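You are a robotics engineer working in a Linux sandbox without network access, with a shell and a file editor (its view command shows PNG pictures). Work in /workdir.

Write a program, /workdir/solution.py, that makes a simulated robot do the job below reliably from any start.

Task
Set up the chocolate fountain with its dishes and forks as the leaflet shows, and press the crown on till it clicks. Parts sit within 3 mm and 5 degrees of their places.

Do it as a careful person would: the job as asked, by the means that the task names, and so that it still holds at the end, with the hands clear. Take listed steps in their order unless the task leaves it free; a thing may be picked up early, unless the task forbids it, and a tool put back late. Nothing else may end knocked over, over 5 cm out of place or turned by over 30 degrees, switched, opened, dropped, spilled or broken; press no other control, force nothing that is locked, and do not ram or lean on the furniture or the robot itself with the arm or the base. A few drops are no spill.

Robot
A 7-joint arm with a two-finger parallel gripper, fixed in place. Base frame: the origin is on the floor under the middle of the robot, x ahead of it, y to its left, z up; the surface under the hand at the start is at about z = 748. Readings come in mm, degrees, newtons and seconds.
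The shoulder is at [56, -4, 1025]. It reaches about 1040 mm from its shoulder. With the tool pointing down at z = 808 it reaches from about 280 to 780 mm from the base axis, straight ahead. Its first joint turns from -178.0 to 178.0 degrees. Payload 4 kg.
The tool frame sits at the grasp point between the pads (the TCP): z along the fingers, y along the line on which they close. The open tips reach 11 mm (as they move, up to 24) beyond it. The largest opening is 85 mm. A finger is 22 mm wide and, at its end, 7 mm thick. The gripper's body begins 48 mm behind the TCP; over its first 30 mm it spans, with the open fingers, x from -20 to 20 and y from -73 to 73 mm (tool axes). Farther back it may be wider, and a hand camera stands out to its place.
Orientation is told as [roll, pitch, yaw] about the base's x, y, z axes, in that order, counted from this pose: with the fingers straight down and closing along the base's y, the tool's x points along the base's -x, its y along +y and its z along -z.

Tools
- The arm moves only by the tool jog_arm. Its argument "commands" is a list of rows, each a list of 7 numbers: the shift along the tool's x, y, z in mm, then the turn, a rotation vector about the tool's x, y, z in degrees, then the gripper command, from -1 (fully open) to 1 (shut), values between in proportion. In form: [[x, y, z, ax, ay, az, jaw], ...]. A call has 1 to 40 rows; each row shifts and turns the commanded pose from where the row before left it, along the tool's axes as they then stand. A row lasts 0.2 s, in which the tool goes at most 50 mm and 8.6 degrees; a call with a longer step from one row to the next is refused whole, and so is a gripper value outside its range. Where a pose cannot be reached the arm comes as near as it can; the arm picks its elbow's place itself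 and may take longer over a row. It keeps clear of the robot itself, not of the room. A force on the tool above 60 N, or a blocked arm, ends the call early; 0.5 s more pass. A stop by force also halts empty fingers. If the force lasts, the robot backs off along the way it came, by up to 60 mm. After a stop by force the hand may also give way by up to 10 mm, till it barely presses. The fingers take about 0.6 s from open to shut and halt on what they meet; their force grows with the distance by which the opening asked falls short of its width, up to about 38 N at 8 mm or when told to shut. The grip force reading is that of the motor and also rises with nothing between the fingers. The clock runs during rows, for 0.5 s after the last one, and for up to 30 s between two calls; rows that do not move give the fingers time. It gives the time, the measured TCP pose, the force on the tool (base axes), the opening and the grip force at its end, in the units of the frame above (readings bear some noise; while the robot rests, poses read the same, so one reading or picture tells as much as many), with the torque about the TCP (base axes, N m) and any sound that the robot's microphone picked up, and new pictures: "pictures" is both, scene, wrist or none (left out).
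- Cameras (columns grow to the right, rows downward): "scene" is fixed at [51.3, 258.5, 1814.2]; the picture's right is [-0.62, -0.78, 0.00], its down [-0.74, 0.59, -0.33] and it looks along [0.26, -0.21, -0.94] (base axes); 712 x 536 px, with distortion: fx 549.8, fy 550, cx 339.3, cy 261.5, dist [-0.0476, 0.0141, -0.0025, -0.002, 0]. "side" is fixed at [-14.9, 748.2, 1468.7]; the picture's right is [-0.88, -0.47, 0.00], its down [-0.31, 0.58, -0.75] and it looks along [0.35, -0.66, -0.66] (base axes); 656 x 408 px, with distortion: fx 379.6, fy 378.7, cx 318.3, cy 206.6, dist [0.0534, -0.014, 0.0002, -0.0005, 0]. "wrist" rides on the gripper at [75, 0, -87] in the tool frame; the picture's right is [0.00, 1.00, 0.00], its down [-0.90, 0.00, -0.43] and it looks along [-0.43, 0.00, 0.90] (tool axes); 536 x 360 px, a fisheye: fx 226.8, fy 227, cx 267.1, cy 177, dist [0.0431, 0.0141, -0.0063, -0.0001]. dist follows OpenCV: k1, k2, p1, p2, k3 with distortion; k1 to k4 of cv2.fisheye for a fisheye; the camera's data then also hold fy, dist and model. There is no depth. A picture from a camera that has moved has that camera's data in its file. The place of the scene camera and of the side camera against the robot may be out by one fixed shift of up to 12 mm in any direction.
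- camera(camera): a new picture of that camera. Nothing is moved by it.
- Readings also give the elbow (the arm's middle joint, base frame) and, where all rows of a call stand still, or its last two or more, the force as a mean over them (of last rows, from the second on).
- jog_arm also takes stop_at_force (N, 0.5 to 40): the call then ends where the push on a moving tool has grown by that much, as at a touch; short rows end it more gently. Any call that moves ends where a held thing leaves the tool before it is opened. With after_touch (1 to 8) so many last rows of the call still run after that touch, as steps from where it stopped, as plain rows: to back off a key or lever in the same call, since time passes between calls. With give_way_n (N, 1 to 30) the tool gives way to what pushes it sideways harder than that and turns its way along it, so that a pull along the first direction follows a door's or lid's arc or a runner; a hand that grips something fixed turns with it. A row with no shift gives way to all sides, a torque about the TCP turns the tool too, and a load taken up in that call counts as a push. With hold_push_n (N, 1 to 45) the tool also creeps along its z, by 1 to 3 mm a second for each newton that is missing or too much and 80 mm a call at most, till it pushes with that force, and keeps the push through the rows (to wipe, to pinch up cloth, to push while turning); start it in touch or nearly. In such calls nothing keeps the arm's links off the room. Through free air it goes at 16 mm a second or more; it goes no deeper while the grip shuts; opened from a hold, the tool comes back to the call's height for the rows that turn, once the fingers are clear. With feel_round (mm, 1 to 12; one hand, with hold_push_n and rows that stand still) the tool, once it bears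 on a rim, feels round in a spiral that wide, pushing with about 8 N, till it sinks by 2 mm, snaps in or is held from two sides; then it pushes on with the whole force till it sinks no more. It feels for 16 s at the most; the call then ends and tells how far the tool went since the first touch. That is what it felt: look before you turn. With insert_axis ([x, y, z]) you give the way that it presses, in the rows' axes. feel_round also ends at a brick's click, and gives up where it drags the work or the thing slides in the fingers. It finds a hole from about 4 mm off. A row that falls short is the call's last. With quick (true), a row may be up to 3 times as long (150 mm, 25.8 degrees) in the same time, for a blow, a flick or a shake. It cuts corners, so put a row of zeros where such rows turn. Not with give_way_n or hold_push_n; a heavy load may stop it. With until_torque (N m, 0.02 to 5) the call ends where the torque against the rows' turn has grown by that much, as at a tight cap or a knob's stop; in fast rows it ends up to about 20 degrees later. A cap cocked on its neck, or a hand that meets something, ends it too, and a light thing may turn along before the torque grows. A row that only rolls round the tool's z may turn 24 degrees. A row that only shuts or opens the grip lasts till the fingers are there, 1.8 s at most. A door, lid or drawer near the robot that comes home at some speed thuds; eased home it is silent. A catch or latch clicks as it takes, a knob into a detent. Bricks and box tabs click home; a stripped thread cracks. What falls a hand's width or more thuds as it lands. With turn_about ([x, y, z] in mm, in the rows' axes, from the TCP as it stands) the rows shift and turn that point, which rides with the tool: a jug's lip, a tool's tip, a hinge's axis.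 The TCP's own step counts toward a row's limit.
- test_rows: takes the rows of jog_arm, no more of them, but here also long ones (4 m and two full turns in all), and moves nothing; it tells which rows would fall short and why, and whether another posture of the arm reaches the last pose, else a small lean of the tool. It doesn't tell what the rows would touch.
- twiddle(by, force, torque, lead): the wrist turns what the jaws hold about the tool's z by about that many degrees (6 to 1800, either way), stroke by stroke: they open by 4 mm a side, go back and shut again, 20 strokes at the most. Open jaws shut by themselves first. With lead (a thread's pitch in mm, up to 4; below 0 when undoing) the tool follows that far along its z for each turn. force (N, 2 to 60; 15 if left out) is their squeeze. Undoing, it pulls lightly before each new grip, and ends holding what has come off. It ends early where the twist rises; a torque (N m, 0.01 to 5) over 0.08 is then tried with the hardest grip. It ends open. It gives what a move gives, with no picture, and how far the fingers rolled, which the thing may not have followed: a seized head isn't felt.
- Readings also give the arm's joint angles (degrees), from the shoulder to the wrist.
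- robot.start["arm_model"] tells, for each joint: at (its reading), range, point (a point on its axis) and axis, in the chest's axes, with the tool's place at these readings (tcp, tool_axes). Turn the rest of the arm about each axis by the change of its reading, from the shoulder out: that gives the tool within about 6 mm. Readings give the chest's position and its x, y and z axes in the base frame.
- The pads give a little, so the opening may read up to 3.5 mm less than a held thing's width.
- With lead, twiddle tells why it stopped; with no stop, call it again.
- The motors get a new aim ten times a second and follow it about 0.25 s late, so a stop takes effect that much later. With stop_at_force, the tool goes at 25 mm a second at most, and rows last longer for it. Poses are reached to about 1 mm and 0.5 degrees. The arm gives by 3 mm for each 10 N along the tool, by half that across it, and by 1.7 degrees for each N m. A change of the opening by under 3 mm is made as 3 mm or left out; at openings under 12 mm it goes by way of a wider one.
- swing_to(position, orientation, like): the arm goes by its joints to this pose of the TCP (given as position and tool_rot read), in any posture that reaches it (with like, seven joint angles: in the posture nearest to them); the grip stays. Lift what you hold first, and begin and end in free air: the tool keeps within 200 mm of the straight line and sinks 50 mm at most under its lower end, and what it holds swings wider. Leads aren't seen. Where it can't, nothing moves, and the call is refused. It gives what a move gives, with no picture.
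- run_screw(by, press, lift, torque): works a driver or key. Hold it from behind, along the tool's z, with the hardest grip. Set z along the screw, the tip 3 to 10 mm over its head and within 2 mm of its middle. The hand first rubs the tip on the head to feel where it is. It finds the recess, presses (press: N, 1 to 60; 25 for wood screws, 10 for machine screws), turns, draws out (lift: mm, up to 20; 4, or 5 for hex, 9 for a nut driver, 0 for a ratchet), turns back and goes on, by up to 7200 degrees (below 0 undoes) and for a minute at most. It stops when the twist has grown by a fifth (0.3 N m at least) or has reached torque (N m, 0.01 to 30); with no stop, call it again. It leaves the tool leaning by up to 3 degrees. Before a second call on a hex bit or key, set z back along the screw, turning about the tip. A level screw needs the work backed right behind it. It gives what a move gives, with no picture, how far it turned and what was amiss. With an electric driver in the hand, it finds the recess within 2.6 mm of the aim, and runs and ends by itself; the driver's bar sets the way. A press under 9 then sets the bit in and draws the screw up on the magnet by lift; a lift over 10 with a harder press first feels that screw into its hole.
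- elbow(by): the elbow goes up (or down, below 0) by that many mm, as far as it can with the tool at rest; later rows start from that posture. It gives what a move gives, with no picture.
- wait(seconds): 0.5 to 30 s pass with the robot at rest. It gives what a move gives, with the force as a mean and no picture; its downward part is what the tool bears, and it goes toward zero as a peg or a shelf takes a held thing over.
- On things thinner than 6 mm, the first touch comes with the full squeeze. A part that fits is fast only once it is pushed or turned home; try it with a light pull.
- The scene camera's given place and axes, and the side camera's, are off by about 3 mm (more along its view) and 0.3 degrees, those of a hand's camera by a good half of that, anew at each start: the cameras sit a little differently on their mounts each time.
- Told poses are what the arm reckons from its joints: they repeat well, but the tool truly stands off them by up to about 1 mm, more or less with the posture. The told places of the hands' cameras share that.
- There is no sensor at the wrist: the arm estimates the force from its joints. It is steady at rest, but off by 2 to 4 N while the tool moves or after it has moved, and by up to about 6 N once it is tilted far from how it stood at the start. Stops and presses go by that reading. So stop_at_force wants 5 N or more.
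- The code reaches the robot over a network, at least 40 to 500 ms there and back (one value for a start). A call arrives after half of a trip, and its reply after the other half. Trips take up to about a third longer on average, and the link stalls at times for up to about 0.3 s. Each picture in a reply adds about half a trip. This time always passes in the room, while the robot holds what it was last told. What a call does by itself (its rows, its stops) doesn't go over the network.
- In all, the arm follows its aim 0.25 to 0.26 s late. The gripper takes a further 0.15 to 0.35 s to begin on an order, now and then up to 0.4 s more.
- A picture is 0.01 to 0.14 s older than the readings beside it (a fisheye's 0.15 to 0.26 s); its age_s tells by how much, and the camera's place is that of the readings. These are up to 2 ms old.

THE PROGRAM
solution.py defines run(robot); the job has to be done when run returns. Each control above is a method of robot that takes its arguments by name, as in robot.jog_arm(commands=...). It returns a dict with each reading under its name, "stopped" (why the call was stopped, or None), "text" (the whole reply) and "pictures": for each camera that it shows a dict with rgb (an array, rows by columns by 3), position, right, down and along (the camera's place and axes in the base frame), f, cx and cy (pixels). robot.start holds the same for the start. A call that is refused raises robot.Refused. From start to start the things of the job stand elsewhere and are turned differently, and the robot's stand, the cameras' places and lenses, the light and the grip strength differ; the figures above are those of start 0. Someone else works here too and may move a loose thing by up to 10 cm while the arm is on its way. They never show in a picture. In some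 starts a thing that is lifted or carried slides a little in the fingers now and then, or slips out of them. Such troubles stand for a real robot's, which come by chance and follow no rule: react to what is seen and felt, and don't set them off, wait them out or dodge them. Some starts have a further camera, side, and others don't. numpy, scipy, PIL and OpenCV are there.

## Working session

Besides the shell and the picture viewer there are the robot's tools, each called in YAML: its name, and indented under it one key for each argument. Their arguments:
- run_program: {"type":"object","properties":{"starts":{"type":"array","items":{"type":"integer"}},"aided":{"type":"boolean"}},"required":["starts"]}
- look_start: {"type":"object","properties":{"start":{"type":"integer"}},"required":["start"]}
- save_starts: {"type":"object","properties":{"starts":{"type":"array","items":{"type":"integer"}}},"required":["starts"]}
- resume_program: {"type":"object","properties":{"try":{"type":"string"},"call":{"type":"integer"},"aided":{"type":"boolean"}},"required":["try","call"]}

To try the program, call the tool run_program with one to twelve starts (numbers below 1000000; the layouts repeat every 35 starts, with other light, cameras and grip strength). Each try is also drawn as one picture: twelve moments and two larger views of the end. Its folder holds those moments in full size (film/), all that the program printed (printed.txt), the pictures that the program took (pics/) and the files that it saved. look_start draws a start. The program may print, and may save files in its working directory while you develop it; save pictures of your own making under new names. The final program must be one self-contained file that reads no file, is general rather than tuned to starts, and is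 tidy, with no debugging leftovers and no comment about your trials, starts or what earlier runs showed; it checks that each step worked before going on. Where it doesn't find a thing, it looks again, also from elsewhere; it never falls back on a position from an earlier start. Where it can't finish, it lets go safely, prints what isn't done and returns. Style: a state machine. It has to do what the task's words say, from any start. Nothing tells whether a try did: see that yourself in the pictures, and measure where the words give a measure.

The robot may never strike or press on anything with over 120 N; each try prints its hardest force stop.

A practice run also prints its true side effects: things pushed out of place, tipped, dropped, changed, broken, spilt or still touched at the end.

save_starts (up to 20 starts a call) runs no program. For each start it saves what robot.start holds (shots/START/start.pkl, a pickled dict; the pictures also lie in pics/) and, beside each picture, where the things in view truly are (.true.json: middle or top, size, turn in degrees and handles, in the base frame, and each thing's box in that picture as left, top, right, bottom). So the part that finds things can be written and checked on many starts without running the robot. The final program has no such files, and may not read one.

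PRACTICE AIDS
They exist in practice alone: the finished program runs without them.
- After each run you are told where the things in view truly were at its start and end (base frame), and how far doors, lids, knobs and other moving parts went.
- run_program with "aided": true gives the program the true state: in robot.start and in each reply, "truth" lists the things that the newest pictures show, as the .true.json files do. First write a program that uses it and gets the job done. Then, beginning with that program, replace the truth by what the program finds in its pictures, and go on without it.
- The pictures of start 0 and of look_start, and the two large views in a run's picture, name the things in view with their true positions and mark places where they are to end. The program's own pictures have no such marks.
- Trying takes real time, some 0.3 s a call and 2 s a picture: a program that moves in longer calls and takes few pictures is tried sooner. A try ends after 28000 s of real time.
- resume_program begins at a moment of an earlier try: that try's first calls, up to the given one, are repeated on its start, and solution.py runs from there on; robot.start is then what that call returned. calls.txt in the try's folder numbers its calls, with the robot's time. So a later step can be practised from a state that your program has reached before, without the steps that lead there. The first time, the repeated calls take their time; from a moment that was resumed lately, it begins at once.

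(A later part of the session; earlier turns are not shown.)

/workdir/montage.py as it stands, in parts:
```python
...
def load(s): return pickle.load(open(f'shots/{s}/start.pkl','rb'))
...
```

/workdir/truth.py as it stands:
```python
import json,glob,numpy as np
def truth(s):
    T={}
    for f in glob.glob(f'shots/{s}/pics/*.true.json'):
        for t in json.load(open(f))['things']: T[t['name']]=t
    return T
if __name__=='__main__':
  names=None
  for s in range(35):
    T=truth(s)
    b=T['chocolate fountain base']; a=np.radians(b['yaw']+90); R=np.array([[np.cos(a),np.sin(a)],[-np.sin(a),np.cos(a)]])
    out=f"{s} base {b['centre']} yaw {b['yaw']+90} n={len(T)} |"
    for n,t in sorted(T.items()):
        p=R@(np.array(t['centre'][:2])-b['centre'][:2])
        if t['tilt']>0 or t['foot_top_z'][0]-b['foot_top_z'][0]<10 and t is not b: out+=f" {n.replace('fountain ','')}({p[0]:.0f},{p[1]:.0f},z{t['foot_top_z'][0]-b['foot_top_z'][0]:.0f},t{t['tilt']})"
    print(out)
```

resume_program:
  try: "006_start14"
  call: 100
  aided: true

```text
start 14: the program ran to its end; ended at 477 s after 130 calls; force stops 0; side effects: none; picture: runs/007_start14/film.png
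truly, at the start (base frame, mm): chocolate fountain base middle [370.0, 424.0, 786.0], turned -45.0 degrees; fountain basin middle [136.0, 737.0, 775.0], turned -41.0 degrees; spiral auger middle [646.0, 276.0, 825.0], turned -45.0 degrees; fountain tower middle [582.0, 339.0, 828.0], turned -45.0 degrees; large fountain tier middle [138.0, 540.0, 776.0], turned -41.0 degrees; middle fountain tier middle [20.0, 629.0, 775.0], turned -41.0 degrees; small fountain tier middle [260.0, 654.0, 773.0], turned -41.0 degrees; strawberry dish middle [533.0, 114.0, 780.0], turned -45.0 degrees; marshmallow dish middle [439.0, 207.0, 780.0], turned -45.0 degrees; banana dish middle [576.0, 44.0, 780.0], turned -151.0 degrees; fudge dish middle [486.0, 160.0, 780.0], turned -45.0 degrees; blue dipping fork middle [650.0, 139.0, 814.0], turned -45.0 degrees; green dipping fork middle [556.0, 232.0, 814.0], turned -45.0 degrees; orange dipping fork middle [509.0, 278.0, 814.0], turned -45.0 degrees; purple dipping fork middle [603.0, 185.0, 814.0], turned -45.0 degrees; fountain crown middle [710.0, 213.0, 772.0], turned -45.0 degrees
truly, at the end (base frame, mm): chocolate fountain base middle [370.0, 424.0, 786.0], turned -45.0 degrees; fountain basin middle [399.0, 454.0, 819.0], turned -72.0 degrees; spiral auger middle [399.0, 453.0, 873.0], turned -18.0 degrees; fountain tower middle [399.0, 453.0, 876.0], turned -26.0 degrees; large fountain tier middle [400.0, 453.0, 854.0], turned -67.0 degrees; middle fountain tier middle [399.0, 453.0, 886.0], turned -81.0 degrees; small fountain tier middle [400.0, 454.0, 917.0], turned -58.0 degrees; strawberry dish middle [241.0, 431.0, 776.0], turned -44.0 degrees; marshmallow dish middle [286.0, 386.0, 776.0], turned -44.0 degrees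; banana dish middle [332.0, 340.0, 776.0], turned -151.0 degrees; fudge dish middle [376.0, 296.0, 776.0], turned -44.0 degrees; blue dipping fork middle [286.0, 492.0, 816.0], turned -104.0 degrees; green dipping fork middle [338.0, 545.0, 816.0], turned -104.0 degrees; orange dipping fork middle [491.0, 392.0, 816.0], turned 14.0 degrees; purple dipping fork middle [438.0, 340.0, 816.0], turned 15.0 degrees; fountain crown middle [399.0, 453.0, 948.0], turned -15.0 degrees
61.] {}
112 over err [-0.8 -1.5 -0.3] [-0.1  0.1 -0.3] F [1.0, -1.0, 0.6] w 27.5 0.1 stop None t 447.6 J [  6.  34. -13.  88.   0.  45.  28.] {}
113 fine err [-0.6 -0.4  0.6] [-0.1  0.1 -0.3] F [0.4, -1.3, 0.2] w 27.5 0.1 stop None t 448.5 J [  7.  34. -13.  88.   0.  45.  28.] {}
114 fine err [-0.6 -0.4 -0.2] [-0.1  0.1  0.2] F [0.4, -1.5, -0.1] w 27.5 0.0 stop None t 449.5 J [  6.  34. -13.  88.   0.  45.  29.] {}
115 down err [-0.7 -0.3 -0.3] [-0.1  0.1  0.2] F [0.4, -0.6, -0.3] w 27.5 0.1 stop None t 451.9 J [  7.  38. -13.  91.   1.  39.  29.] {}
116 grip 0 err [-0.5 -0.4  1. ] [-0.1  0.1  0.2] F [0.4, -0.7, -0.5] w 12.8 36.8 stop None t 453.8 J [  7.  38. -13.  91.   1.  39.  29.] {'mean force': [0.33, -0.71, -0.52]}
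117 lift err [-0.7 -0.8  0.3] [-0.1  0.1  0.2] F [0.6, -0.4, 0.0] w 12.8 36.9 stop None t 455.6 J [  6.  33. -13.  86.   0.  49.  29.] {}
118  err [-0.6 -0.9  0.6] [-0.1  0.1  0.2] F [0.3, -0.5, 0.6] w 12.8 37.2 stop None t 457.6 J [  6.  27. -14.  68.  -1.  72.  27.] {}
119 carry err [-1.2 -1.1 -0.2] [0.  0.2 0.1] F [1.0, -0.1, 0.4] w 12.8 36.8 stop None t 460.4 J [ 13.  26. -32.  73.  -0.  77.  64.] {}
120  err [-0.6 -2.3  0.1] [0.  0.2 0.1] F [-0.3, -0.3, 1.1] w 12.8 36.4 stop None t 466.7 J [ 13.  33. -30.  91.   2.  54.  65.] {}
121 fine err [-0.3 -1.1  0.4] [-0.1 -0.2  0. ] F [-0.2, -1.0, 0.4] w 12.8 36.8 stop None t 467.9 J [ 14.  33. -30.  92.   3.  53.  65.] {}
122 fine err [0.  0.1 0.5] [-0.1 -0.2  0. ] F [-0.2, -1.0, 0.6] w 12.8 36.7 stop None t 468.8 J [ 14.  33. -30.  91.   3.  53.  65.] {}
123 insert err [0.3 0.3 9.1] [ 0.2 -0.4  0.1] F [0.6, -0.1, 1.3] w 12.8 36.9 stop stopped in row 14: the force on the tool changed by as much as was asked; the commanded pose now lies on the row's line, as far along as the tool got t 472.4 J [ 14.  38. -29.  96.   5.  44.  65.] {'stopped in row 14': "the force on the tool changed by as much as was asked; the commanded pose now lies on the row's line, as far along as the tool got"}
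foot at [ -10.7 -108.3   17.1]
124 grip 27 err [ 0.1 -1.3 -0.4] [-0.3  0.5 -0. ] F [0.7, 0.3, 0.6] w 27.5 0.0 stop None t 474.2 J [ 14.  38. -28.  96.   5.  44.  65.] {'mean force': [0.6, 0.28, 0.75]}
125 up err [ 0.2 -0.5  0.1] [-0.1  0.5  0. ] F [1.1, -1.3, 0.4] w 27.5 0.1 stop None t 475.7 J [ 13.  34. -30.  91.   3.  54.  65.] {}
TRUE [ -11.3 -107.5   68. ] 2 [ 16. 119.] 15.0
126  err [ 1.   0.3 -0.1] [-0.1  0.5  0. ] F [-0.6, 0.3, -0.1] w 27.5 0.1 stop None t 477.3 J [ 13.  27. -32.  76.   0.  74.  64.] {}
```

```bash
cd /workdir; cut -c1-260 runs/007_start14/printed.txt | head -75; grep -E "TRUE|foot at" runs/007_start14/printed.txt
```

```text
1  err [-0.6 -0.6 -0.1] [ 0.2 -0.1  0.1] F [-0.1, 0.8, 0.8] w 27.5 0.0 stop None t 204.8 J [ 47.  37. -13.  60.   8.  83.  -5.] {}
2 fine err [ 0.3 -0.3  0.1] [-0.1  0.3  0.1] F [0.6, 0.0, 0.4] w 27.5 0.2 stop None t 205.8 J [ 46.  39. -13.  62.   8.  80.  -5.] {}
3 fine err [ 0.1 -0.3  0.4] [-0.1 -0.2 -0.4] F [0.9, 0.0, 0.6] w 27.5 0.0 stop None t 206.7 J [ 47.  38. -13.  63.   8.  80.  -6.] {}
4 touch err [0.4 0.6 5.1] [-0.2 -0.1 -0.4] F [-0.3, -0.6, 1.6] w 27.5 0.0 stop stopped in row 4: the force on the tool changed by as much as was asked; the commanded pose now lies on the row's line, as far along as the tool got t 208.3 J [ 47.  39. -13.  63.  
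time: 208.3
position: [398.7, 452.9, 985.4]
tool_rot: [0.2, -0.1, -127.2]
force: [-0.3, -0.6, 1.6]
ft_torque: [0.09, -0.17, -0.01]
opening: 27.5
gripper_force: 0.0
joint angles: [46.8, 38.6, -13.1, 63.3, 8.5, 79.0, -5.9]
elbow: [242.8, 187.0, 1354.0]
joints allow a turn about the tool's z of: [190.0, -200.0]
chest position: [0.0, 0.1, 1024.8]
chest axes: [[1.0, 0.0, 0.0], [0.0, 1.0, 0.0], [0.0, 0.0, 1.0]]
stopped in row 4: the force on the tool changed by as much as was asked; the commanded pose now lies on the row's line, as far along as the tool got
10 time: 210.1
position: [398.8, 452.8, 985.2]
tool_rot: [0.2, 0.3, -127.2]
force: [-0.5, 0.3, 10.8]
mean force: [-0.64, -0.31, 8.48]
ft_torque: [0.03, -0.1, 0.01]
opening: 27.5
gripper_force: 0.6
joint angles: [46.7, 38.4, -13.1, 63.8, 8.5, 78.3, -5.9]
elbow: [242.9, 185.0, 1356.1]
joints allow a turn about the tool's z of: [190.0, -200.0]
chest position: [-0.1, 0.0, 1024.8]
chest axes: [[1.0, 0.0, 0.0001], [0.0, 1.0, 0.0002], [-0.0001, -0.0002, 1.0]]
20 time: 211.8
position: [398.9, 453.0, 985.0]
tool_rot: [0.2, 0.6, -127.2]
force: [-1.4, -1.2, 19.4]
mean force: [-1.25, -1.12, 18.02]
ft_torque: [-0.08, -0.08, 0.03]
opening: 28.1
gripper_force: 1.7
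joint angles: [46.7, 38.3, -13.1, 64.1, 8.5, 78.0, -5.9]
elbow: [242.2, 185.0, 1355.9]
joints allow a turn about the tool's z of: [200.0, -210.0]
chest position: [-0.3, -0.2, 1024.8]
chest axes: [[1.0, 0.0, 0.0003], [0.0, 1.0, 0.0003], [-0.0003, -0.0003, 1.0]]
30 time: 213.6
position: [398.9, 453.9, 984.6]
tool_rot: [0.4, 0.9, -127.2]
force: [-1.8, -3.5, 30.8]
mean force: [-1.98, -2.97, 28.34]
ft_torque: [-0.2, 0.01, 0.02]
opening: 28.8
gripper_force: 3.8
joint angles: [46.8, 38.2, -13.0, 64.4, 8.7, 77.5, -6.1]
elbow: [241.0, 185.0, 1356.9]
joints allow a turn about the tool's z of: [200.0, -210.0]
chest position: [-0.4, -0.4, 1024.8]
chest axes: [[1.0, 0.0, 0.0004], [0.0, 1.0, 0.0006], [-0.0004, -0.0006, 1.0]]
40 time: 215.9
position: [399.3, 453.6, 982.7]
tool_rot: [0.3, 0.9, -126.9]
force: [-2.4, -4.5, 38.0]
mean force: [-2.38, -4.72, 37.57]
ft_torque: [-0.29, -0.01, 0.12]
opening: 34.4
gripper_force: 8.1
joint angles: [46.6, 38.2, -13.2, 64.6, 8.6, 77.2, -5.8]
elbow: [242.0, 185.0, 1355.8]
joints allow a turn about the tool's z of: [200.0, -210.0]
chest position: [-0.6, -0.3, 1024.8]
chest axes: [[1.0, 0.0001, 0.0006], [-0.0001, 1.0, 0.0006], [-0.0006, -0.0006, 1.0]]
heard: snap
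5  err [ -0.2  -0.8 -55. ] [ 0.1  0.  -0.1] F [0.8, 0.6, 0.1] w 27.5 0.0 stop stopped in row 2: the held thing left the tool; the commanded pose is now the measured one t 216.6 J [ 46.  38. -13.  63.   8.  79.  -5.] {'stopped in row 2': 'the held thing left th
TRUE [ 40.3  -0.7 200. ] 0 [188. 212.] -15.0
===== strawberry dish
6  err [-0.4 -0.1  0.6] [0. 0. 0.] F [0.2, 1.0, 0.3] w 64.8 0.0 stop None t 217.6 J [ 46.  38. -13.  62.   8.  81.  -5.] {}
7 over err [-0.2 -0.6 -0.6] [ 0.2  0.1 -0.1] F [-1.1, 0.1, 0.2] w 64.8 0.1 stop None t 222.0 J [ 25.  33.  10. 104.   3.  37. -49.] {}
TRUE [ 40.3  -0.7 200. ] 0 [188. 212.] -15.0
foot at [-86.2  96.3   7.8]
TRUE [-86.3  96.2  28. ] 0 [ 8. 49.] -44.0
foot at [-86.1  32.1   8.2]
TRUE [-86.3  32.5  28. ] 0 [ 8. 49.] -44.0
foot at [-86.2 -32.    8.1]
TRUE [-86.3 -32.5  28. ] 0 [ 8. 49.] -151.0
foot at [-85.8 -95.6   8. ]
TRUE [-86.3 -94.8  28. ] 0 [ 8. 49.] -44.0
foot at [ 63.1 107.3  16.7]
TRUE [ 62.9 108.2  68. ] 1 [ 16. 119.] -104.0
foot at [-11.7 108.   17. ]
TRUE [-11.3 107.5  68. ] 1 [ 16. 119.] -104.0
foot at [  62.6 -107.8   17.4]
TRUE [  62.9 -108.2   68. ] 2 [ 16. 119.] 14.0
foot at [ -10.7 -108.3   17.1]
TRUE [ -11.3 -107.5   68. ] 2 [ 16. 119.] 15.0
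```

View /workdir/runs/007_start14/film.png

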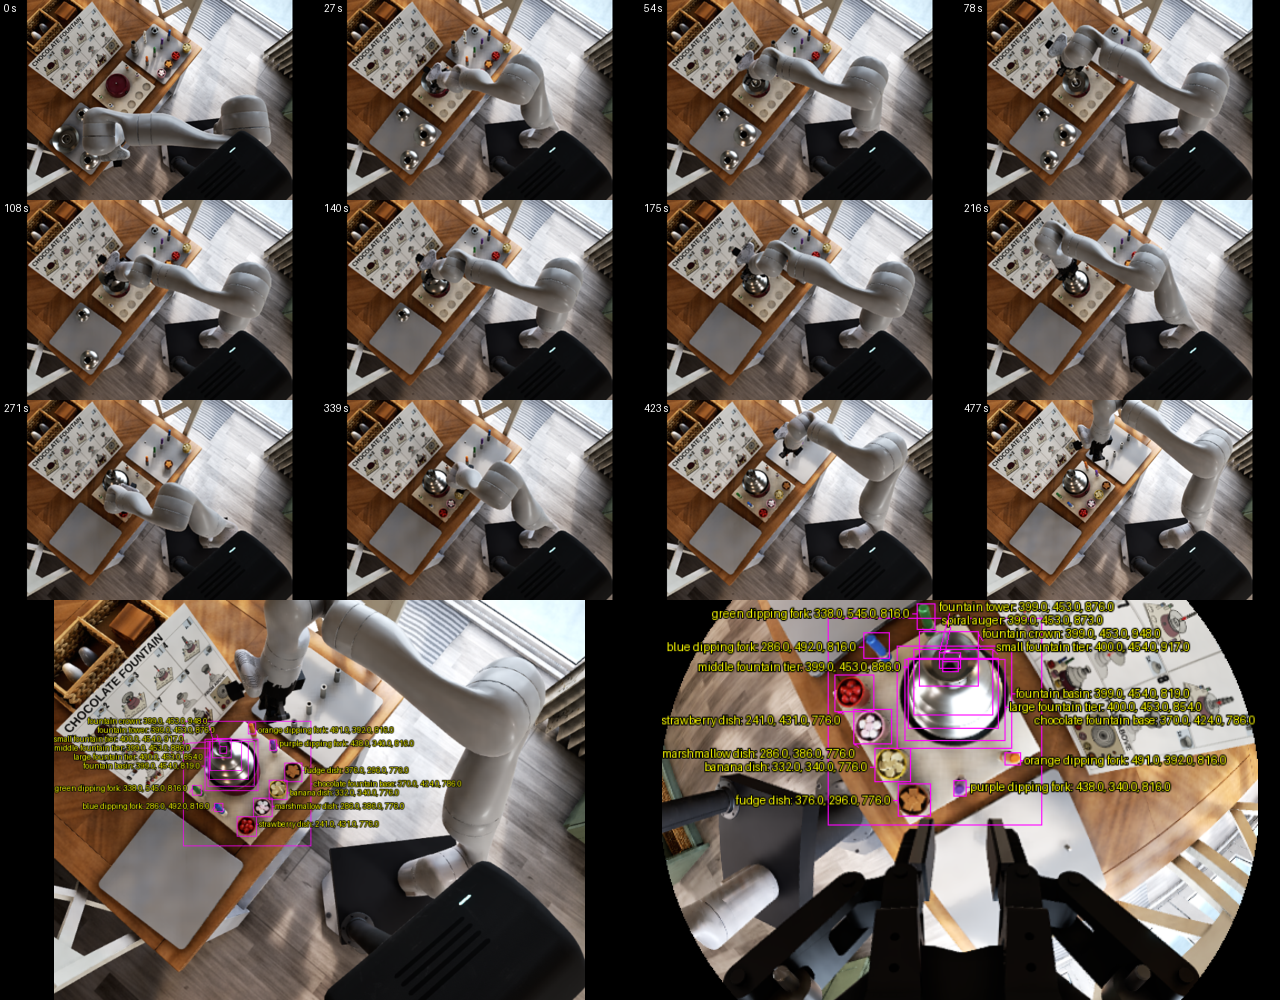

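```bash
cd /workdir; python - <<'EOF'
import pickle,numpy as np
from truth import truth
for s in range(35):
    st=pickle.load(open(f'shots/{s}/start.pkl','rb')); T=truth(s); b=T['chocolate fountain base']
    print(s,b['centre'],b['foot_top_z'],b['yaw']+90,st['position'],st['tool_rot'],st['chest position'],list(st['pictures']), st['pictures']['wrist']['rgb'].shape, round(st['pictures']['wrist']['f'],1))
print(st['arm_model'])
EOF
```

```text
0 [412.0, 38.0, 786.0] [748.0, 824.0] 0.0 [314.2, -325.6, 1054.0] [0.1, 0.0, -0.1] [0.1, -0.1, 1024.8] ['scene', 'wrist', 'side'] (360, 536, 3) 226.8
1 [264.0, 460.0, 786.0] [748.0, 824.0] 45.0 [369.2, 274.1, 1061.1] [0.0, -0.1, -0.1] [0.1, 0.1, 1024.5] ['scene', 'wrist', 'side'] (360, 536, 3) 226.8
2 [335.0, 389.0, 786.0] [748.0, 824.0] 45.0 [302.1, 346.9, 1041.3] [0.0, 0.0, 0.0] [-0.0, -0.0, 1025.1] ['scene', 'wrist', 'side'] (360, 536, 3) 226.8
3 [335.0, 318.0, 786.0] [748.0, 824.0] 45.0 [302.6, 385.4, 1008.2] [0.0, 0.0, 0.0] [0.0, -0.0, 1024.9] ['scene', 'wrist', 'side'] (360, 536, 3) 226.8
4 [335.0, 530.0, 786.0] [748.0, 824.0] 45.0 [37.2, 457.9, 1049.1] [0.1, -0.1, 0.1] [0.1, 0.2, 1024.8] ['scene', 'wrist', 'side'] (360, 536, 3) 226.8
5 [370.0, 495.0, 786.0] [748.0, 824.0] 45.0 [349.6, 297.6, 1077.7] [0.0, -0.1, 0.0] [-0.2, 0.0, 1024.8] ['scene', 'wrist', 'side'] (360, 536, 3) 226.8
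6 [300.0, 354.0, 786.0] [748.0, 824.0] 45.0 [121.6, 424.2, 1033.2] [0.0, 0.0, 0.0] [-0.0, 0.1, 1024.8] ['scene', 'wrist', 'side'] (360, 536, 3) 226.8
7 [264.0, 389.0, 786.0] [748.0, 824.0] 45.0 [281.8, 363.4, 1092.0] [0.1, 0.0, 0.1] [-0.0, 0.1, 1024.7] ['scene', 'wrist', 'side'] (360, 536, 3) 226.8
8 [300.0, 354.0, 786.0] [748.0, 824.0] 45.0 [441.2, 99.1, 1108.3] [0.0, 0.0, -0.1] [0.1, 0.2, 1024.9] ['scene', 'wrist', 'side'] (360, 536, 3) 226.8
9 [300.0, 354.0, 786.0] [748.0, 824.0] 45.0 [458.3, -38.1, 1093.2] [0.0, -0.1, 0.0] [-0.0, -0.0, 1024.8] ['scene', 'wrist', 'side'] (360, 536, 3) 226.8
10 [335.0, 460.0, 786.0] [748.0, 824.0] 45.0 [347.6, 301.1, 1018.1] [-0.1, 0.0, 0.0] [0.0, 0.0, 1024.8] ['scene', 'wrist', 'side'] (360, 536, 3) 226.8
11 [371.0, 495.0, 786.0] [748.0, 824.0] 45.0 [471.4, 18.7, 1064.2] [-0.1, -0.1, 0.0] [0.1, -0.0, 1024.9] ['scene', 'wrist', 'side'] (360, 536, 3) 226.8
12 [300.0, 495.0, 786.0] [748.0, 824.0] 45.0 [377.3, 261.7, 1106.5] [0.1, 0.0, 0.0] [0.1, -0.1, 1024.8] ['scene', 'wrist', 'side'] (360, 536, 3) 226.8
13 [229.0, 424.0, 786.0] [748.0, 824.0] 45.0 [114.1, 358.0, 1108.1] [-0.1, 0.0, 0.1] [0.0, -0.1, 1024.9] ['scene', 'wrist', 'side'] (360, 536, 3) 226.8
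14 [370.0, 424.0, 786.0] [748.0, 824.0] 45.0 [99.0, 409.1, 1090.7] [0.0, 0.0, 0.1] [0.0, 0.1, 1024.8] ['scene', 'wrist', 'side'] (360, 536, 3) 226.8
15 [412.0, 38.0, 786.0] [748.0, 824.0] 0.0 [490.0, 97.9, 1042.7] [0.0, 0.0, -0.1] [-0.1, -0.0, 1024.9] ['scene', 'wrist', 'side'] (360, 536, 3) 226.8
16 [194.0, 460.0, 786.0] [748.0, 824.0] 45.0 [-32.5, 374.9, 1082.5] [0.1, 0.0, 0.0] [0.1, -0.0, 1024.9] ['scene', 'wrist', 'side'] (360, 536, 3) 226.8
17 [264.0, 530.0, 786.0] [748.0, 824.0] 45.0 [466.1, 280.4, 1010.0] [0.1, -0.1, 0.0] [-0.1, -0.1, 1024.8] ['scene', 'wrist', 'side'] (360, 536, 3) 226.8
18 [229.0, 495.0, 786.0] [748.0, 824.0] 45.0 [233.0, 396.3, 1053.8] [-0.1, 0.0, 0.0] [0.0, -0.0, 1024.9] ['scene', 'wrist', 'side'] (360, 536, 3) 226.8
19 [300.0, 424.0, 786.0] [748.0, 824.0] 45.0 [216.6, 443.9, 1016.9] [-0.1, 0.0, 0.0] [0.2, -0.0, 1024.9] ['scene', 'wrist', 'side'] (360, 536, 3) 226.8
20 [412.0, 38.0, 786.0] [748.0, 824.0] 0.0 [488.3, 64.1, 1063.1] [0.0, 0.0, -0.1] [0.1, -0.2, 1024.8] ['scene', 'wrist', 'side'] (360, 536, 3) 226.8
21 [300.0, 354.0, 786.0] [748.0, 824.0] 45.0 [459.2, 20.1, 1090.6] [0.0, 0.0, 0.0] [0.1, -0.1, 1025.0] ['scene', 'wrist', 'side'] (360, 536, 3) 226.8
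22 [229.0, 424.0, 786.0] [748.0, 824.0] 45.0 [296.7, 299.6, 1087.0] [0.1, 0.0, 0.2] [-0.2, -0.1, 1024.8] ['scene', 'wrist', 'side'] (360, 536, 3) 226.8
23 [264.0, 460.0, 786.0] [748.0, 824.0] 45.0 [144.3, 347.4, 1097.7] [0.0, 0.0, 0.0] [-0.0, 0.2, 1024.9] ['scene', 'wrist', 'side'] (360, 536, 3) 226.8
24 [335.0, 460.0, 786.0] [748.0, 824.0] 45.0 [198.8, 319.4, 1097.1] [0.0, 0.0, 0.0] [0.1, 0.1, 1024.7] ['scene', 'wrist', 'side'] (360, 536, 3) 226.8
25 [300.0, 495.0, 786.0] [748.0, 824.0] 45.0 [283.1, 362.1, 1097.6] [0.1, 0.0, 0.1] [0.1, 0.0, 1024.9] ['scene', 'wrist', 'side'] (360, 536, 3) 226.8
26 [370.0, 354.0, 786.0] [748.0, 824.0] 45.0 [166.0, 428.5, 1042.5] [0.0, 0.1, 0.0] [-0.0, 0.1, 1024.7] ['scene', 'wrist', 'side'] (360, 536, 3) 226.8
27 [335.0, 530.0, 786.0] [748.0, 824.0] 45.0 [213.2, 310.1, 1102.6] [0.0, 0.0, 0.0] [0.0, 0.0, 1024.7] ['scene', 'wrist', 'side'] (360, 536, 3) 226.8
28 [335.0, 389.0, 786.0] [748.0, 824.0] 45.0 [199.2, 414.2, 1051.1] [-0.1, 0.1, 0.0] [-0.0, -0.1, 1024.9] ['scene', 'wrist', 'side'] (360, 536, 3) 226.8
29 [264.0, 530.0, 786.0] [748.0, 824.0] 45.0 [310.9, 338.2, 1096.5] [-0.1, 0.0, 0.3] [-0.1, -0.1, 1025.0] ['scene', 'wrist', 'side'] (360, 536, 3) 226.8
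30 [229.0, 424.0, 786.0] [748.0, 824.0] 45.0 [292.5, 391.1, 1014.1] [0.0, 0.1, 0.1] [0.2, 0.1, 1024.8] ['scene', 'wrist', 'side'] (360, 536, 3) 226.8
31 [194.0, 460.0, 786.0] [748.0, 824.0] 45.0 [313.3, 336.4, 1094.5] [0.0, 0.0, 0.0] [-0.1, -0.0, 1024.9] ['scene', 'wrist', 'side'] (360, 536, 3) 226.8
32 [300.0, 424.0, 786.0] [748.0, 824.0] 45.0 [386.6, 185.4, 1089.6] [0.0, -0.1, 0.1] [-0.2, 0.0, 1024.8] ['scene', 'wrist', 'side'] (360, 536, 3) 226.8
33 [264.0, 530.0, 786.0] [748.0, 824.0] 45.0 [285.4, 309.1, 1027.5] [0.0, 0.0, 0.1] [0.1, 0.0, 1024.8] ['scene', 'wrist', 'side'] (360, 536, 3) 226.8
34 [371.0, 424.0, 786.0] [748.0, 824.0] 45.0 [453.3, -15.2, 1103.7] [0.0, 0.0, 0.0] [0.0, 0.0, 1024.8] ['scene', 'wrist', 'side'] (360, 536, 3) 226.8
{'at': [-51.72, 31.11, -84.33, 82.0, 31.08, 93.91, 150.66], 'range': [[-175.0, 175.0], [-126.0, 126.0], [-175.0, 175.0], [2.0, 145.0], [-175.0, 175.0], [-117.0, 117.0], [-175.0, 175.0]], 'point': [[60.0, 0.0, -128.4], [55.8, -3.3, 0.0], [118.1, -92.6, 180.1], [182.6, -173.3, 363.5], [361.0, -66.9, 381.1], [453.1, -15.0, 388.3], [453.2, -15.0, 220.9]], 'axis': [[0.0, 0.0, 1.0], [0.785, 0.6195, 0.0], [-0.3201, 0.4056, -0.8562], [-0.4502, 0.7301, 0.5141], [-0.87, -0.4882, -0.0685], [-0.4893, 0.8721, -0.0011], [-0.0008, 0.0008, 1.0]], 'slides': [False, False, False, False, False, False, False], 'tcp': [453.3, -15.1, 78.8], 'tool_axes': [[-1.0, 0.0008, -0.0008], [0.0008, 1.0, -0.0008], [0.0008, -0.0008, -1.0]]}
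```

```bash
mkdir -p /workdir/src; cd /workdir; cat > src/p0_head.py <<'EOF'
"""Sets up the chocolate fountain with its dishes and forks, and presses the crown on.

All parts are round, so each is described by a profile and has a pose made of the middle of its
foot and its axis. Poses are found by fitting the profiles to the edges in wrist pictures.
Lengths are in mm, angles in degrees, forces in N, places in the robot's base frame.
"""
from dataclasses import dataclass, field

import cv2
import numpy as np
from scipy.spatial.transform import Rotation

UP = np.array([0.0, 0.0, 1.0])
TABLE_Z = 748.0


# ---------------------------------------------------------------- geometry

def unit(v):
    return v / (np.linalg.norm(v, axis=-1, keepdims=True) + 1e-12)


def rotation(vector):
    """Rotation matrix of a rotation vector in degrees."""
    return cv2.Rodrigues(np.radians(np.asarray(vector, float)))[0]


def rotation_vector(matrix):
    return Rotation.from_matrix(matrix).as_rotvec(degrees=True)


def heading(angle):
    return np.array([np.cos(np.radians(angle)), np.sin(np.radians(angle)), 0.0])


def azimuth(v):
    return np.degrees(np.arctan2(v[1], v[0]))


def wrapped(angle):
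    return (angle + 180.0) % 360.0 - 180.0


def angle_between(a, b):
    return np.degrees(np.arccos(np.clip(np.dot(a, b), -1.0, 1.0)))


def across(axis):
    """Two unit vectors at right angles to the axis and to each other."""
    first = unit(np.cross(axis, [0.0, 1.0, 0.0] if abs(axis[1]) < 0.8 else UP))
    return first, np.cross(axis, first)


FLIP = np.diag([1.0, -1.0, -1.0])
TOOL_AT_ZERO = np.diag([-1.0, 1.0, -1.0])


def hand_axes(facing, lean, roll=0.0):
    """Tool axes with the camera on the side `facing` and the fingertips leaning that way."""
    return rotation([0, 0, facing]) @ rotation([roll, 0, 0]) @ rotation([0, -lean, 0]) @ FLIP


def hand_angles(axes):
    facing, roll, lean = Rotation.from_matrix(axes @ FLIP).as_euler("ZXY", degrees=True)
    return np.array([facing, -lean, roll])


def fingertip_reach(opening):
    """How far the fingertips stand beyond the TCP; they swing forward as they shut."""
    return np.sqrt(57.15 ** 2 - (opening / 2 - 5) ** 2) - 32.1

EOF
cat > src/p1_arm.py <<'EOF'

# ---------------------------------------------------------------- the arm

class Kinematics:
    """Tells which poses the arm reaches with its elbow up, from the robot's own arm model."""

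    FREE = [0, 1, 3, 4, 5, 6]

    def __init__(self, start):
        model = start["arm_model"]
        origin, chest = np.array(start["chest position"]), np.array(start["chest axes"]).T
        self.rest = np.array(model["at"])
        self.limits = np.array(model["range"]) + [3.0, -3.0]
        self.points = np.array(model["point"]) @ chest.T + origin
        self.axes = unit(np.array(model["axis"]) @ chest.T)
        self.tcp = chest @ model["tcp"] + origin
        self.tool = chest @ np.array(model["tool_axes"]).T
        self.column = self.points[0] * [1, 1, 0]

    def bearing(self, point):
        return azimuth(point - self.column)

    def radius(self, point):
        return np.linalg.norm((point - self.column)[:2])

    def forward(self, joints):
        turn, shift, points, axes = np.eye(3), np.zeros(3), [], []
        for point, axis, angle in zip(self.points, self.axes, joints - self.rest):
            points.append(turn @ point + shift)
            axes.append(turn @ axis)
            step = rotation(axis * angle)
            shift, turn = shift + turn @ (point - step @ point), turn @ step
        return turn @ self.tcp + shift, turn @ self.tool, np.array(points), np.array(axes)

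    def solve(self, position, axes):
        """Joint angles for the pose, or None where it is out of reach."""
        bearing = self.bearing(position)
        twist = wrapped(hand_angles(axes)[0] - bearing)
        joints = np.array([bearing, 35, 0, 80, 0, 60, np.clip(twist, -160, 160)], float)
        for _ in range(30):
            tcp, tool, points, spins = self.forward(joints)
            error = np.r_[(position - tcp) / 300, cv2.Rodrigues(axes @ tool.T)[0].ravel()]
            if np.linalg.norm(error) < 2e-3:
                return joints
            jacobian = np.vstack([np.cross(spins, tcp - points).T / 300, spins.T])[:, self.FREE]
            step = np.degrees(np.linalg.solve(jacobian.T @ jacobian + 0.002 * np.eye(6), jacobian.T @ error))
            joints[self.FREE] += step * min(1.0, 25 / np.abs(step).max())
            joints = np.clip(joints, *self.limits.T)
        return None

    def arc(self, start, start_axes, end, end_axes):
        """Poses from start to end that go round the arm's column and never wind the wrist up."""
        def polar(position, axes):
            facing, lean, roll = hand_angles(axes)
            bearing = self.bearing(position)
            return np.array([bearing, self.radius(position), position[2], wrapped(facing - bearing), lean, roll])

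        first, last = polar(start, start_axes), polar(end, end_axes)
        count = int(max(np.linalg.norm(end - start) / 30, np.abs(last - first)[3:].max() / 7)) + 1
        return [(self.column + radius * heading(bearing) + z * UP, hand_axes(bearing + twist, lean, roll))
                for bearing, radius, z, twist, lean, roll in np.linspace(first, last, count + 1)[1:]]


class Arm:
    """Moves the tool through poses of the base frame and keeps the newest readings."""

    def __init__(self, robot):
        self.robot = robot
        self.model = Kinematics(robot.start)
        self.jaw = -1.0
        self.read(robot.start)
        self.aim_here()

    def read(self, reply):
        self.reply = reply
        self.position = np.array(reply["position"], float)
        self.axes = Rotation.from_euler("xyz", reply["tool_rot"], degrees=True).as_matrix() @ TOOL_AT_ZERO
        self.opening = reply["opening"]

    def aim_here(self):
        self.aim, self.aim_axes = self.position.copy(), self.axes.copy()

    def set_opening(self, opening):
        """The fingers go to this opening during the next move."""
        self.jaw = float(np.clip(1 - 2 * opening / 85, -1, 1))

    def still(self, count):
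        return [[0, 0, 0, 0, 0, 0, self.jaw] for _ in range(count)]

    def follow(self, poses, step=40.0, rest=1, **options):
        """Goes through the poses at `step` mm a row; tells whether it got to the last one."""
        rows = []
        for position, axes in poses:
            shift, turn = position - self.aim, rotation_vector(self.aim_axes.T @ axes)
            count = int(max(np.linalg.norm(shift) / step, np.linalg.norm(turn) / 8)) + 1
            for i in range(count):
                local = (self.aim_axes @ rotation(turn * i / count)).T @ shift / count
                rows.append([*local.tolist(), *(turn / count).tolist(), self.jaw])
            self.aim, self.aim_axes = position, axes
        rows += self.still(0 if options else rest)
        for i in range(0, len(rows), 40):
            self.read(self.robot.jog_arm(commands=rows[i:i + 40], pictures="none", **options))
            if self.reply["stopped"]:
                break
        arrived = (not self.reply["stopped"] and np.linalg.norm(self.position - self.aim) < 5
                   and np.linalg.norm(rotation_vector(self.axes.T @ self.aim_axes)) < 3)
        if not arrived:
            self.aim_here()
        return arrived

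    def move(self, position, axes=None, **options):
        return self.follow([(position, self.aim_axes if axes is None else axes)], **options)

    def settle(self, position, axes, tolerance=0.5):
        """Corrects the aim until the measured pose is the wanted one."""
        for _ in range(4):
            error = rotation_vector(self.aim_axes.T @ self.axes)
            self.aim = (self.aim + self.position) / 2
            self.aim_axes = self.aim_axes @ rotation(error / 2)
            if not self.move(position, axes):
                return False
            if np.linalg.norm((self.position - position)[:2]) < tolerance:
                break
        return True

    def grip(self, opening):
        self.set_opening(opening)
        self.read(self.robot.jog_arm(commands=self.still(4), pictures="none"))

    def swing(self, position, axes):
        """Goes to the pose by the joints, which also puts the elbow back in its usual place."""
        joints = self.model.solve(position, axes)
        if joints is None:
            return False
        angles = Rotation.from_matrix(axes @ TOOL_AT_ZERO).as_euler("xyz", degrees=True)
        try:
            self.read(self.robot.swing_to(position=position.tolist(), orientation=angles.tolist(),
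                                          like=joints.tolist()))
        except self.robot.Refused:
            return False
        self.aim_here()
        return not self.reply["stopped"] and np.linalg.norm(self.position - position) < 5

EOF
cat > dev/t_ik.py <<'EOF'
import pickle,time
exec(open('src/p0_head.py').read()+open('src/p1_arm.py').read())
k=Kinematics(pickle.load(open('shots/14/start.pkl','rb')))
print(hand_angles(hand_axes(30,20,5)))
t=time.time()
for tw in (0,60,90,120,150):
  for z in (785,880,980):
    print('twist',tw,'z',z)
    out=''
    for lean in (-45,-25,-10,0,10,20,30,45,60):
        ok=[r for r in range(200,950,15) if k.solve(np.array([60+r,0,z],float),hand_axes(tw,lean)) is not None]
        out+=f' {lean}:{ok[0] if ok else None}-{ok[-1] if ok else None}'+('*' if ok and len(ok)!=(ok[-1]-ok[0])//15+1 else '')
    print(out)
print(time.time()-t, k.solve(np.array([500,0,800.]),hand_axes(60,0)))
EOF
python dev/t_ik.py
```

```text
[30. 20.  5.]
twist 0 z 785
 -45:200-485 -25:200-590 -10:200-665 0:260-725 10:305-785 20:365-830 30:425-875 45:485-935 60:515-935
twist 0 z 880
 -45:200-440 -25:200-575 -10:200-650 0:215-710 10:260-770 20:335-815 30:395-875 45:470-935 60:530-935
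twist 0 z 980
 -45:200-380 -25:200-515 -10:200-620 0:200-680 10:200-740 20:200-785 30:290-845 45:425-920 60:515-935
twist 60 z 785
 -45:200-590 -25:200-650 -10:230-695 0:260-725 10:275-755 20:305-770 30:320-785 45:395-815 60:455-815
twist 60 z 880
 -45:200-575 -25:200-635 -10:200-680 0:215-710 10:230-740 20:260-755 30:275-785 45:275-815 60:350-830
twist 60 z 980
 -45:200-530 -25:200-605 -10:200-650 0:200-680 10:200-710 20:200-725 30:200-755 45:200-785 60:200-815
twist 90 z 785
 -45:200-695 -25:230-710 -10:245-725 0:260-725 10:260-725 20:245-725 30:230-710 45:275-695 60:320-665
twist 90 z 880
 -45:200-695 -25:200-710 -10:200-710 0:215-710 10:200-710 20:200-710 30:200-695 45:200-695 60:215-680
twist 90 z 980
 -45:200-665 -25:200-680 -10:200-680 0:200-680 10:200-680 20:200-680 30:200-680 45:200-665 60:200-665
twist 120 z 785
 -45:290-815 -25:305-785 -10:275-755 0:260-725 10:230-695 20:200-665 30:200-635 45:230-590 60:260-530
twist 120 z 880
 -45:275-815 -25:260-770 -10:230-740 0:215-710 10:200-680 20:200-650 30:200-620 45:200-575 60:200-500
twist 120 z 980
 -45:200-785 -25:200-740 -10:200-710 0:200-680 10:200-650 20:200-620 30:200-590 45:200-530 60:200-440
twist 150 z 785
 -45:425-905 -25:365-830 -10:305-770 0:260-725 10:215-680 20:200-635 30:245-590 45:275-500 60:305-425
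twist 150 z 880
 -45:425-905 -25:335-830 -10:260-755 0:215-710 10:200-665 20:200-620 30:200-560 45:215-470 60:260-380
twist 150 z 980
 -45:350-890 -25:200-800 -10:200-725 0:200-680 10:200-635 20:200-575 30:200-515 45:200-410 60:200-320
17.592806100845337 [-2.06796978e-01  3.68304482e+01  0.00000000e+00  1.06491662e+02
  2.80818342e-03  3.66841804e+01  6.01829152e+01]
```

```bash
cd /workdir; cat > dev/data1.py <<'EOF'

import pickle
def view_pose(model, target, distance, side=0.0, twist=0.0, leans=(15,25,5,35,-5,45,-20)):
    for lean in leans:
        axes = hand_axes(model.bearing(target) + twist, lean)
        sight = axes @ unit(np.array([-0.33, np.tan(np.radians(side)), 0.94]))
        position = target - distance * sight - axes @ [75, 0, -87]
        if model.solve(position, axes) is not None:
            return position, axes
def run(robot):
    arm=Arm(robot); m=arm.model; out=[]
    T={t['name']:t for t in robot.start['truth']}
    def shot(tag):
        d=robot.camera(camera='wrist'); out.append(dict(tag=tag,pic=d['pictures']['wrist'],truth=d.get('truth'),position=arm.position,axes=arm.axes,opening=arm.opening))
        for t in d.get('truth',[]): T[t['name']]=t
    p=m.column+420*heading(30)+UP*1130
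    ok=arm.swing(p,hand_axes(30,20)); shot('high')
    b=T['chocolate fountain base']; Y=b['yaw']+90; O=np.array([*b['centre'][:2],748.])
    W=lambda x,y,z: O+rotation([0,0,Y])@[x,y,z]
    V=[('tray',W(20,0,60),230,0,-60,(5,15)),('tray',W(20,0,60),200,0,0,(35,25,15,5)),('tray',W(20,0,60),230,0,60,(5,15))]
    for n,(x,y) in dict(lf=(70,300),ln=(-100,330),rn1=(-120,-200),rn2=(-120,-380),rf=(70,-300)).items():
        for s in (15,-15): V.append((n,W(x,y,30),280,s,0,(15,25,5,35,-5,45,-20)))
    for tag,t,dist,side,tw,leans in V:
        v=view_pose(m,t,dist,side,tw,leans)
        if v is None: print('no view',tag); continue
        if not arm.follow(m.arc(arm.aim,arm.aim_axes,*v)): print('short',tag,arm.reply['stopped'],arm.position-v[0])
        shot(tag)
    pickle.dump(out,open('views.pkl','wb'))
EOF
cat src/p0_head.py src/p1_arm.py dev/data1.py > solution.py
```

```text
(no output)
```

run_program:
  starts: [0,5,12,31]
  aided: true

```text
start 0: the program ran to its end; ended at 45 s after 28 calls; force stops 0; side effects: none; picture: runs/008_start0/film.png
truly, at the start (base frame, mm): chocolate fountain base middle [412.0, 38.0, 786.0], turned -90.0 degrees; fountain basin middle [470.0, 396.0, 775.0], turned -88.0 degrees; spiral auger middle [505.0, -262.0, 825.0], turned -88.0 degrees; fountain tower middle [502.0, -172.0, 828.0], turned -88.0 degrees; large fountain tier middle [327.0, 260.0, 776.0], turned -88.0 degrees; middle fountain tier middle [266.0, 430.0, 773.0], turned 28.0 degrees; small fountain tier middle [494.0, 249.0, 773.0], turned -88.0 degrees; strawberry dish middle [311.0, -301.0, 780.0], turned -88.0 degrees; marshmallow dish middle [307.0, -169.0, 780.0], turned -88.0 degrees; banana dish middle [313.0, -367.0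, 780.0], turned -88.0 degrees; fudge dish middle [309.0, -235.0, 780.0], turned -88.0 degrees; blue dipping fork middle [413.0, -364.0, 814.0], turned -88.0 degrees; green dipping fork middle [409.0, -232.0, 814.0], turned -88.0 degrees; orange dipping fork middle [406.0, -166.0, 814.0], turned -88.0 degrees; purple dipping fork middle [411.0, -298.0, 814.0], turned -88.0 degrees; fountain crown middle [245.0, -310.0, 766.0], turned -75.0 degrees
truly, at the end (base frame, mm): chocolate fountain base middle [412.0, 38.0, 786.0], turned -90.0 degrees; fountain basin middle [470.0, 396.0, 775.0], turned -88.0 degrees; spiral auger middle [505.0, -262.0, 825.0], turned -88.0 degrees; fountain tower middle [502.0, -172.0, 828.0], turned -88.0 degrees; large fountain tier middle [327.0, 260.0, 776.0], turned -88.0 degrees; middle fountain tier middle [266.0, 430.0, 773.0], turned 28.0 degrees; small fountain tier middle [494.0, 249.0, 773.0], turned -88.0 degrees; strawberry dish middle [311.0, -301.0, 780.0], turned -88.0 degrees; marshmallow dish middle [307.0, -169.0, 780.0], turned -88.0 degrees; banana dish middle [313.0, -367.0, 780.0], turned -88.0 degrees; fudge dish middle [309.0, -235.0, 780.0], turned -88.0 degrees; blue dipping fork middle [413.0, -364.0, 814.0], turned -88.0 degrees; green dipping fork middle [409.0, -232.0, 814.0], turned -88.0 degrees; orange dipping fork middle [406.0, -166.0, 814.0], turned -88.0 degrees; purple dipping fork middle [411.0, -298.0, 814.0], turned -88.0 degrees; fountain crown middle [245.0, -310.0, 766.0], turned -75.0 degrees

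start 5: the program ran to its end; ended at 44 s after 28 calls; force stops 0; side effects: none; picture: runs/008_start5/film.png
truly, at the start (base frame, mm): chocolate fountain base middle [370.0, 495.0, 786.0], turned -45.0 degrees; fountain basin middle [165.0, 799.0, 775.0], turned -45.0 degrees; spiral auger middle [653.0, 349.0, 825.0], turned -45.0 degrees; fountain tower middle [589.0, 413.0, 828.0], turned -45.0 degrees; large fountain tier middle [152.0, 603.0, 776.0], turned -45.0 degrees; middle fountain tier middle [41.0, 700.0, 775.0], turned -45.0 degrees; small fountain tier middle [283.0, 707.0, 773.0], turned -45.0 degrees; strawberry dish middle [538.0, 188.0, 780.0], turned -45.0 degrees; marshmallow dish middle [445.0, 281.0, 780.0], turned -45.0 degrees; banana dish middle [613.0, 62.0, 771.0], turned -149.0 degrees; fudge dish middle [491.0, 235.0, 780.0], turned -45.0 degrees; blue dipping fork middle [655.0, 212.0, 814.0], turned -45.0 degrees; green dipping fork middle [562.0, 305.0, 814.0], turned -45.0 degrees; orange dipping fork middle [515.0, 352.0, 814.0], turned -45.0 degrees; purple dipping fork middle [609.0, 258.0, 814.0], turned -45.0 degrees; fountain crown middle [716.0, 285.0, 772.0], turned -45.0 degrees
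truly, at the end (base frame, mm): chocolate fountain base middle [370.0, 495.0, 786.0], turned -45.0 degrees; fountain basin middle [165.0, 799.0, 775.0], turned -45.0 degrees; spiral auger middle [653.0, 349.0, 825.0], turned -45.0 degrees; fountain tower middle [589.0, 413.0, 828.0], turned -45.0 degrees; large fountain tier middle [152.0, 603.0, 776.0], turned -45.0 degrees; middle fountain tier middle [41.0, 700.0, 775.0], turned -45.0 degrees; small fountain tier middle [283.0, 707.0, 773.0], turned -45.0 degrees; strawberry dish middle [538.0, 188.0, 780.0], turned -45.0 degrees; marshmallow dish middle [445.0, 281.0, 780.0], turned -45.0 degrees; banana dish middle [613.0, 62.0, 771.0], turned -149.0 degrees; fudge dish middle [491.0, 235.0, 780.0], turned -45.0 degrees; blue dipping fork middle [655.0, 212.0, 814.0], turned -45.0 degrees; green dipping fork middle [562.0, 305.0, 814.0], turned -45.0 degrees; orange dipping fork middle [515.0, 352.0, 814.0], turned -45.0 degrees; purple dipping fork middle [609.0, 258.0, 814.0], turned -45.0 degrees; fountain crown middle [716.0, 285.0, 772.0], turned -45.0 degrees

start 12: the program ran to its end; ended at 42 s after 28 calls; force stops 0; side effects: none; picture: runs/008_start12/film.png
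truly, at the start (base frame, mm): chocolate fountain base middle [300.0, 495.0, 786.0], turned -45.0 degrees; fountain basin middle [98.0, 787.0, 775.0], turned -49.0 degrees; spiral auger middle [583.0, 354.0, 825.0], turned -45.0 degrees; fountain tower middle [272.0, 291.0, 816.0], turned 55.0 degrees; large fountain tier middle [73.0, 592.0, 776.0], turned -49.0 degrees; middle fountain tier middle [-32.0, 696.0, 775.0], turned -49.0 degrees; small fountain tier middle [209.0, 688.0, 773.0], turned -49.0 degrees; strawberry dish middle [468.0, 193.0, 780.0], turned -45.0 degrees; marshmallow dish middle [375.0, 286.0, 780.0], turned -45.0 degrees; banana dish middle [493.0, 73.0, 775.0], turned 28.0 degrees; fudge dish middle [421.0, 239.0, 780.0], turned -45.0 degrees; blue dipping fork middle [585.0, 217.0, 814.0], turned -45.0 degrees; green dipping fork middle [492.0, 310.0, 814.0], turned -45.0 degrees; orange dipping fork middle [445.0, 357.0, 814.0], turned -45.0 degrees; purple dipping fork middle [539.0, 263.0, 814.0], turned -45.0 degrees; fountain crown middle [363.0, 195.0, 760.0], turned -125.0 degrees
truly, at the end (base frame, mm): chocolate fountain base middle [300.0, 495.0, 786.0], turned -45.0 degrees; fountain basin middle [98.0, 787.0, 775.0], turned -49.0 degrees; spiral auger middle [583.0, 354.0, 825.0], turned -45.0 degrees; fountain tower middle [272.0, 291.0, 816.0], turned 55.0 degrees; large fountain tier middle [73.0, 592.0, 776.0], turned -49.0 degrees; middle fountain tier middle [-32.0, 696.0, 775.0], turned -49.0 degrees; small fountain tier middle [209.0, 688.0, 773.0], turned -49.0 degrees; strawberry dish middle [468.0, 193.0, 780.0], turned -45.0 degrees; marshmallow dish middle [375.0, 286.0, 780.0], turned -45.0 degrees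; banana dish middle [493.0, 73.0, 775.0], turned 28.0 degrees; fudge dish middle [421.0, 239.0, 780.0], turned -45.0 degrees; blue dipping fork middle [585.0, 217.0, 814.0], turned -45.0 degrees; green dipping fork middle [492.0, 310.0, 814.0], turned -45.0 degrees; orange dipping fork middle [445.0, 357.0, 814.0], turned -45.0 degrees; purple dipping fork middle [539.0, 263.0, 814.0], turned -45.0 degrees; fountain crown middle [363.0, 195.0, 760.0], turned -125.0 degrees

start 31: the program ran to its end; ended at 55 s after 28 calls; force stops 0; side effects: none; picture: runs/008_start31/film.png
truly, at the start (base frame, mm): chocolate fountain base middle [194.0, 460.0, 786.0], turned -45.0 degrees; fountain basin middle [-12.0, 764.0, 775.0], turned -45.0 degrees; spiral auger middle [476.0, 318.0, 825.0], turned -45.0 degrees; fountain tower middle [281.0, 134.0, 816.0], turned -173.0 degrees; large fountain tier middle [-24.0, 567.0, 776.0], turned -45.0 degrees; middle fountain tier middle [-187.0, 662.0, 772.0], turned 140.0 degrees; small fountain tier middle [106.0, 672.0, 773.0], turned -45.0 degrees; strawberry dish middle [362.0, 157.0, 780.0], turned -45.0 degrees; marshmallow dish middle [231.0, 234.0, 780.0], turned 136.0 degrees; banana dish middle [430.0, 56.0, 775.0], turned 157.0 degrees; fudge dish middle [105.0, 317.0, 768.0], turned 48.0 degrees; blue dipping fork middle [479.0, 181.0, 814.0], turned -45.0 degrees; green dipping fork middle [386.0, 275.0, 814.0], turned -45.0 degrees; orange dipping fork middle [339.0, 321.0, 814.0], turned -45.0 degrees; purple dipping fork middle [433.0, 228.0, 814.0], turned -45.0 degrees; fountain crown middle [540.0, 255.0, 772.0], turned -45.0 degrees
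truly, at the end (base frame, mm): chocolate fountain base middle [194.0, 460.0, 786.0], turned -45.0 degrees; fountain basin middle [-12.0, 764.0, 775.0], turned -45.0 degrees; spiral auger middle [476.0, 318.0, 825.0], turned -45.0 degrees; fountain tower middle [281.0, 134.0, 816.0], turned -173.0 degrees; large fountain tier middle [-24.0, 567.0, 776.0], turned -45.0 degrees; middle fountain tier middle [-187.0, 662.0, 772.0], turned 140.0 degrees; small fountain tier middle [106.0, 672.0, 773.0], turned -45.0 degrees; strawberry dish middle [362.0, 157.0, 780.0], turned -45.0 degrees; marshmallow dish middle [231.0, 234.0, 780.0], turned 136.0 degrees; banana dish middle [430.0, 56.0, 775.0], turned 157.0 degrees; fudge dish middle [105.0, 317.0, 768.0], turned 48.0 degrees; blue dipping fork middle [479.0, 181.0, 814.0], turned -45.0 degrees; green dipping fork middle [386.0, 275.0, 814.0], turned -45.0 degrees; orange dipping fork middle [339.0, 321.0, 814.0], turned -45.0 degrees; purple dipping fork middle [433.0, 228.0, 814.0], turned -45.0 degrees; fountain crown middle [540.0, 255.0, 772.0], turned -45.0 degrees
```

```bash
cd /workdir; ls runs; cat runs/*_start5/printed.txt
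```

```text
003_start0
004_start14
005_start14
006_start14
007_start14
008_start0
008_start12
008_start31
008_start5
```

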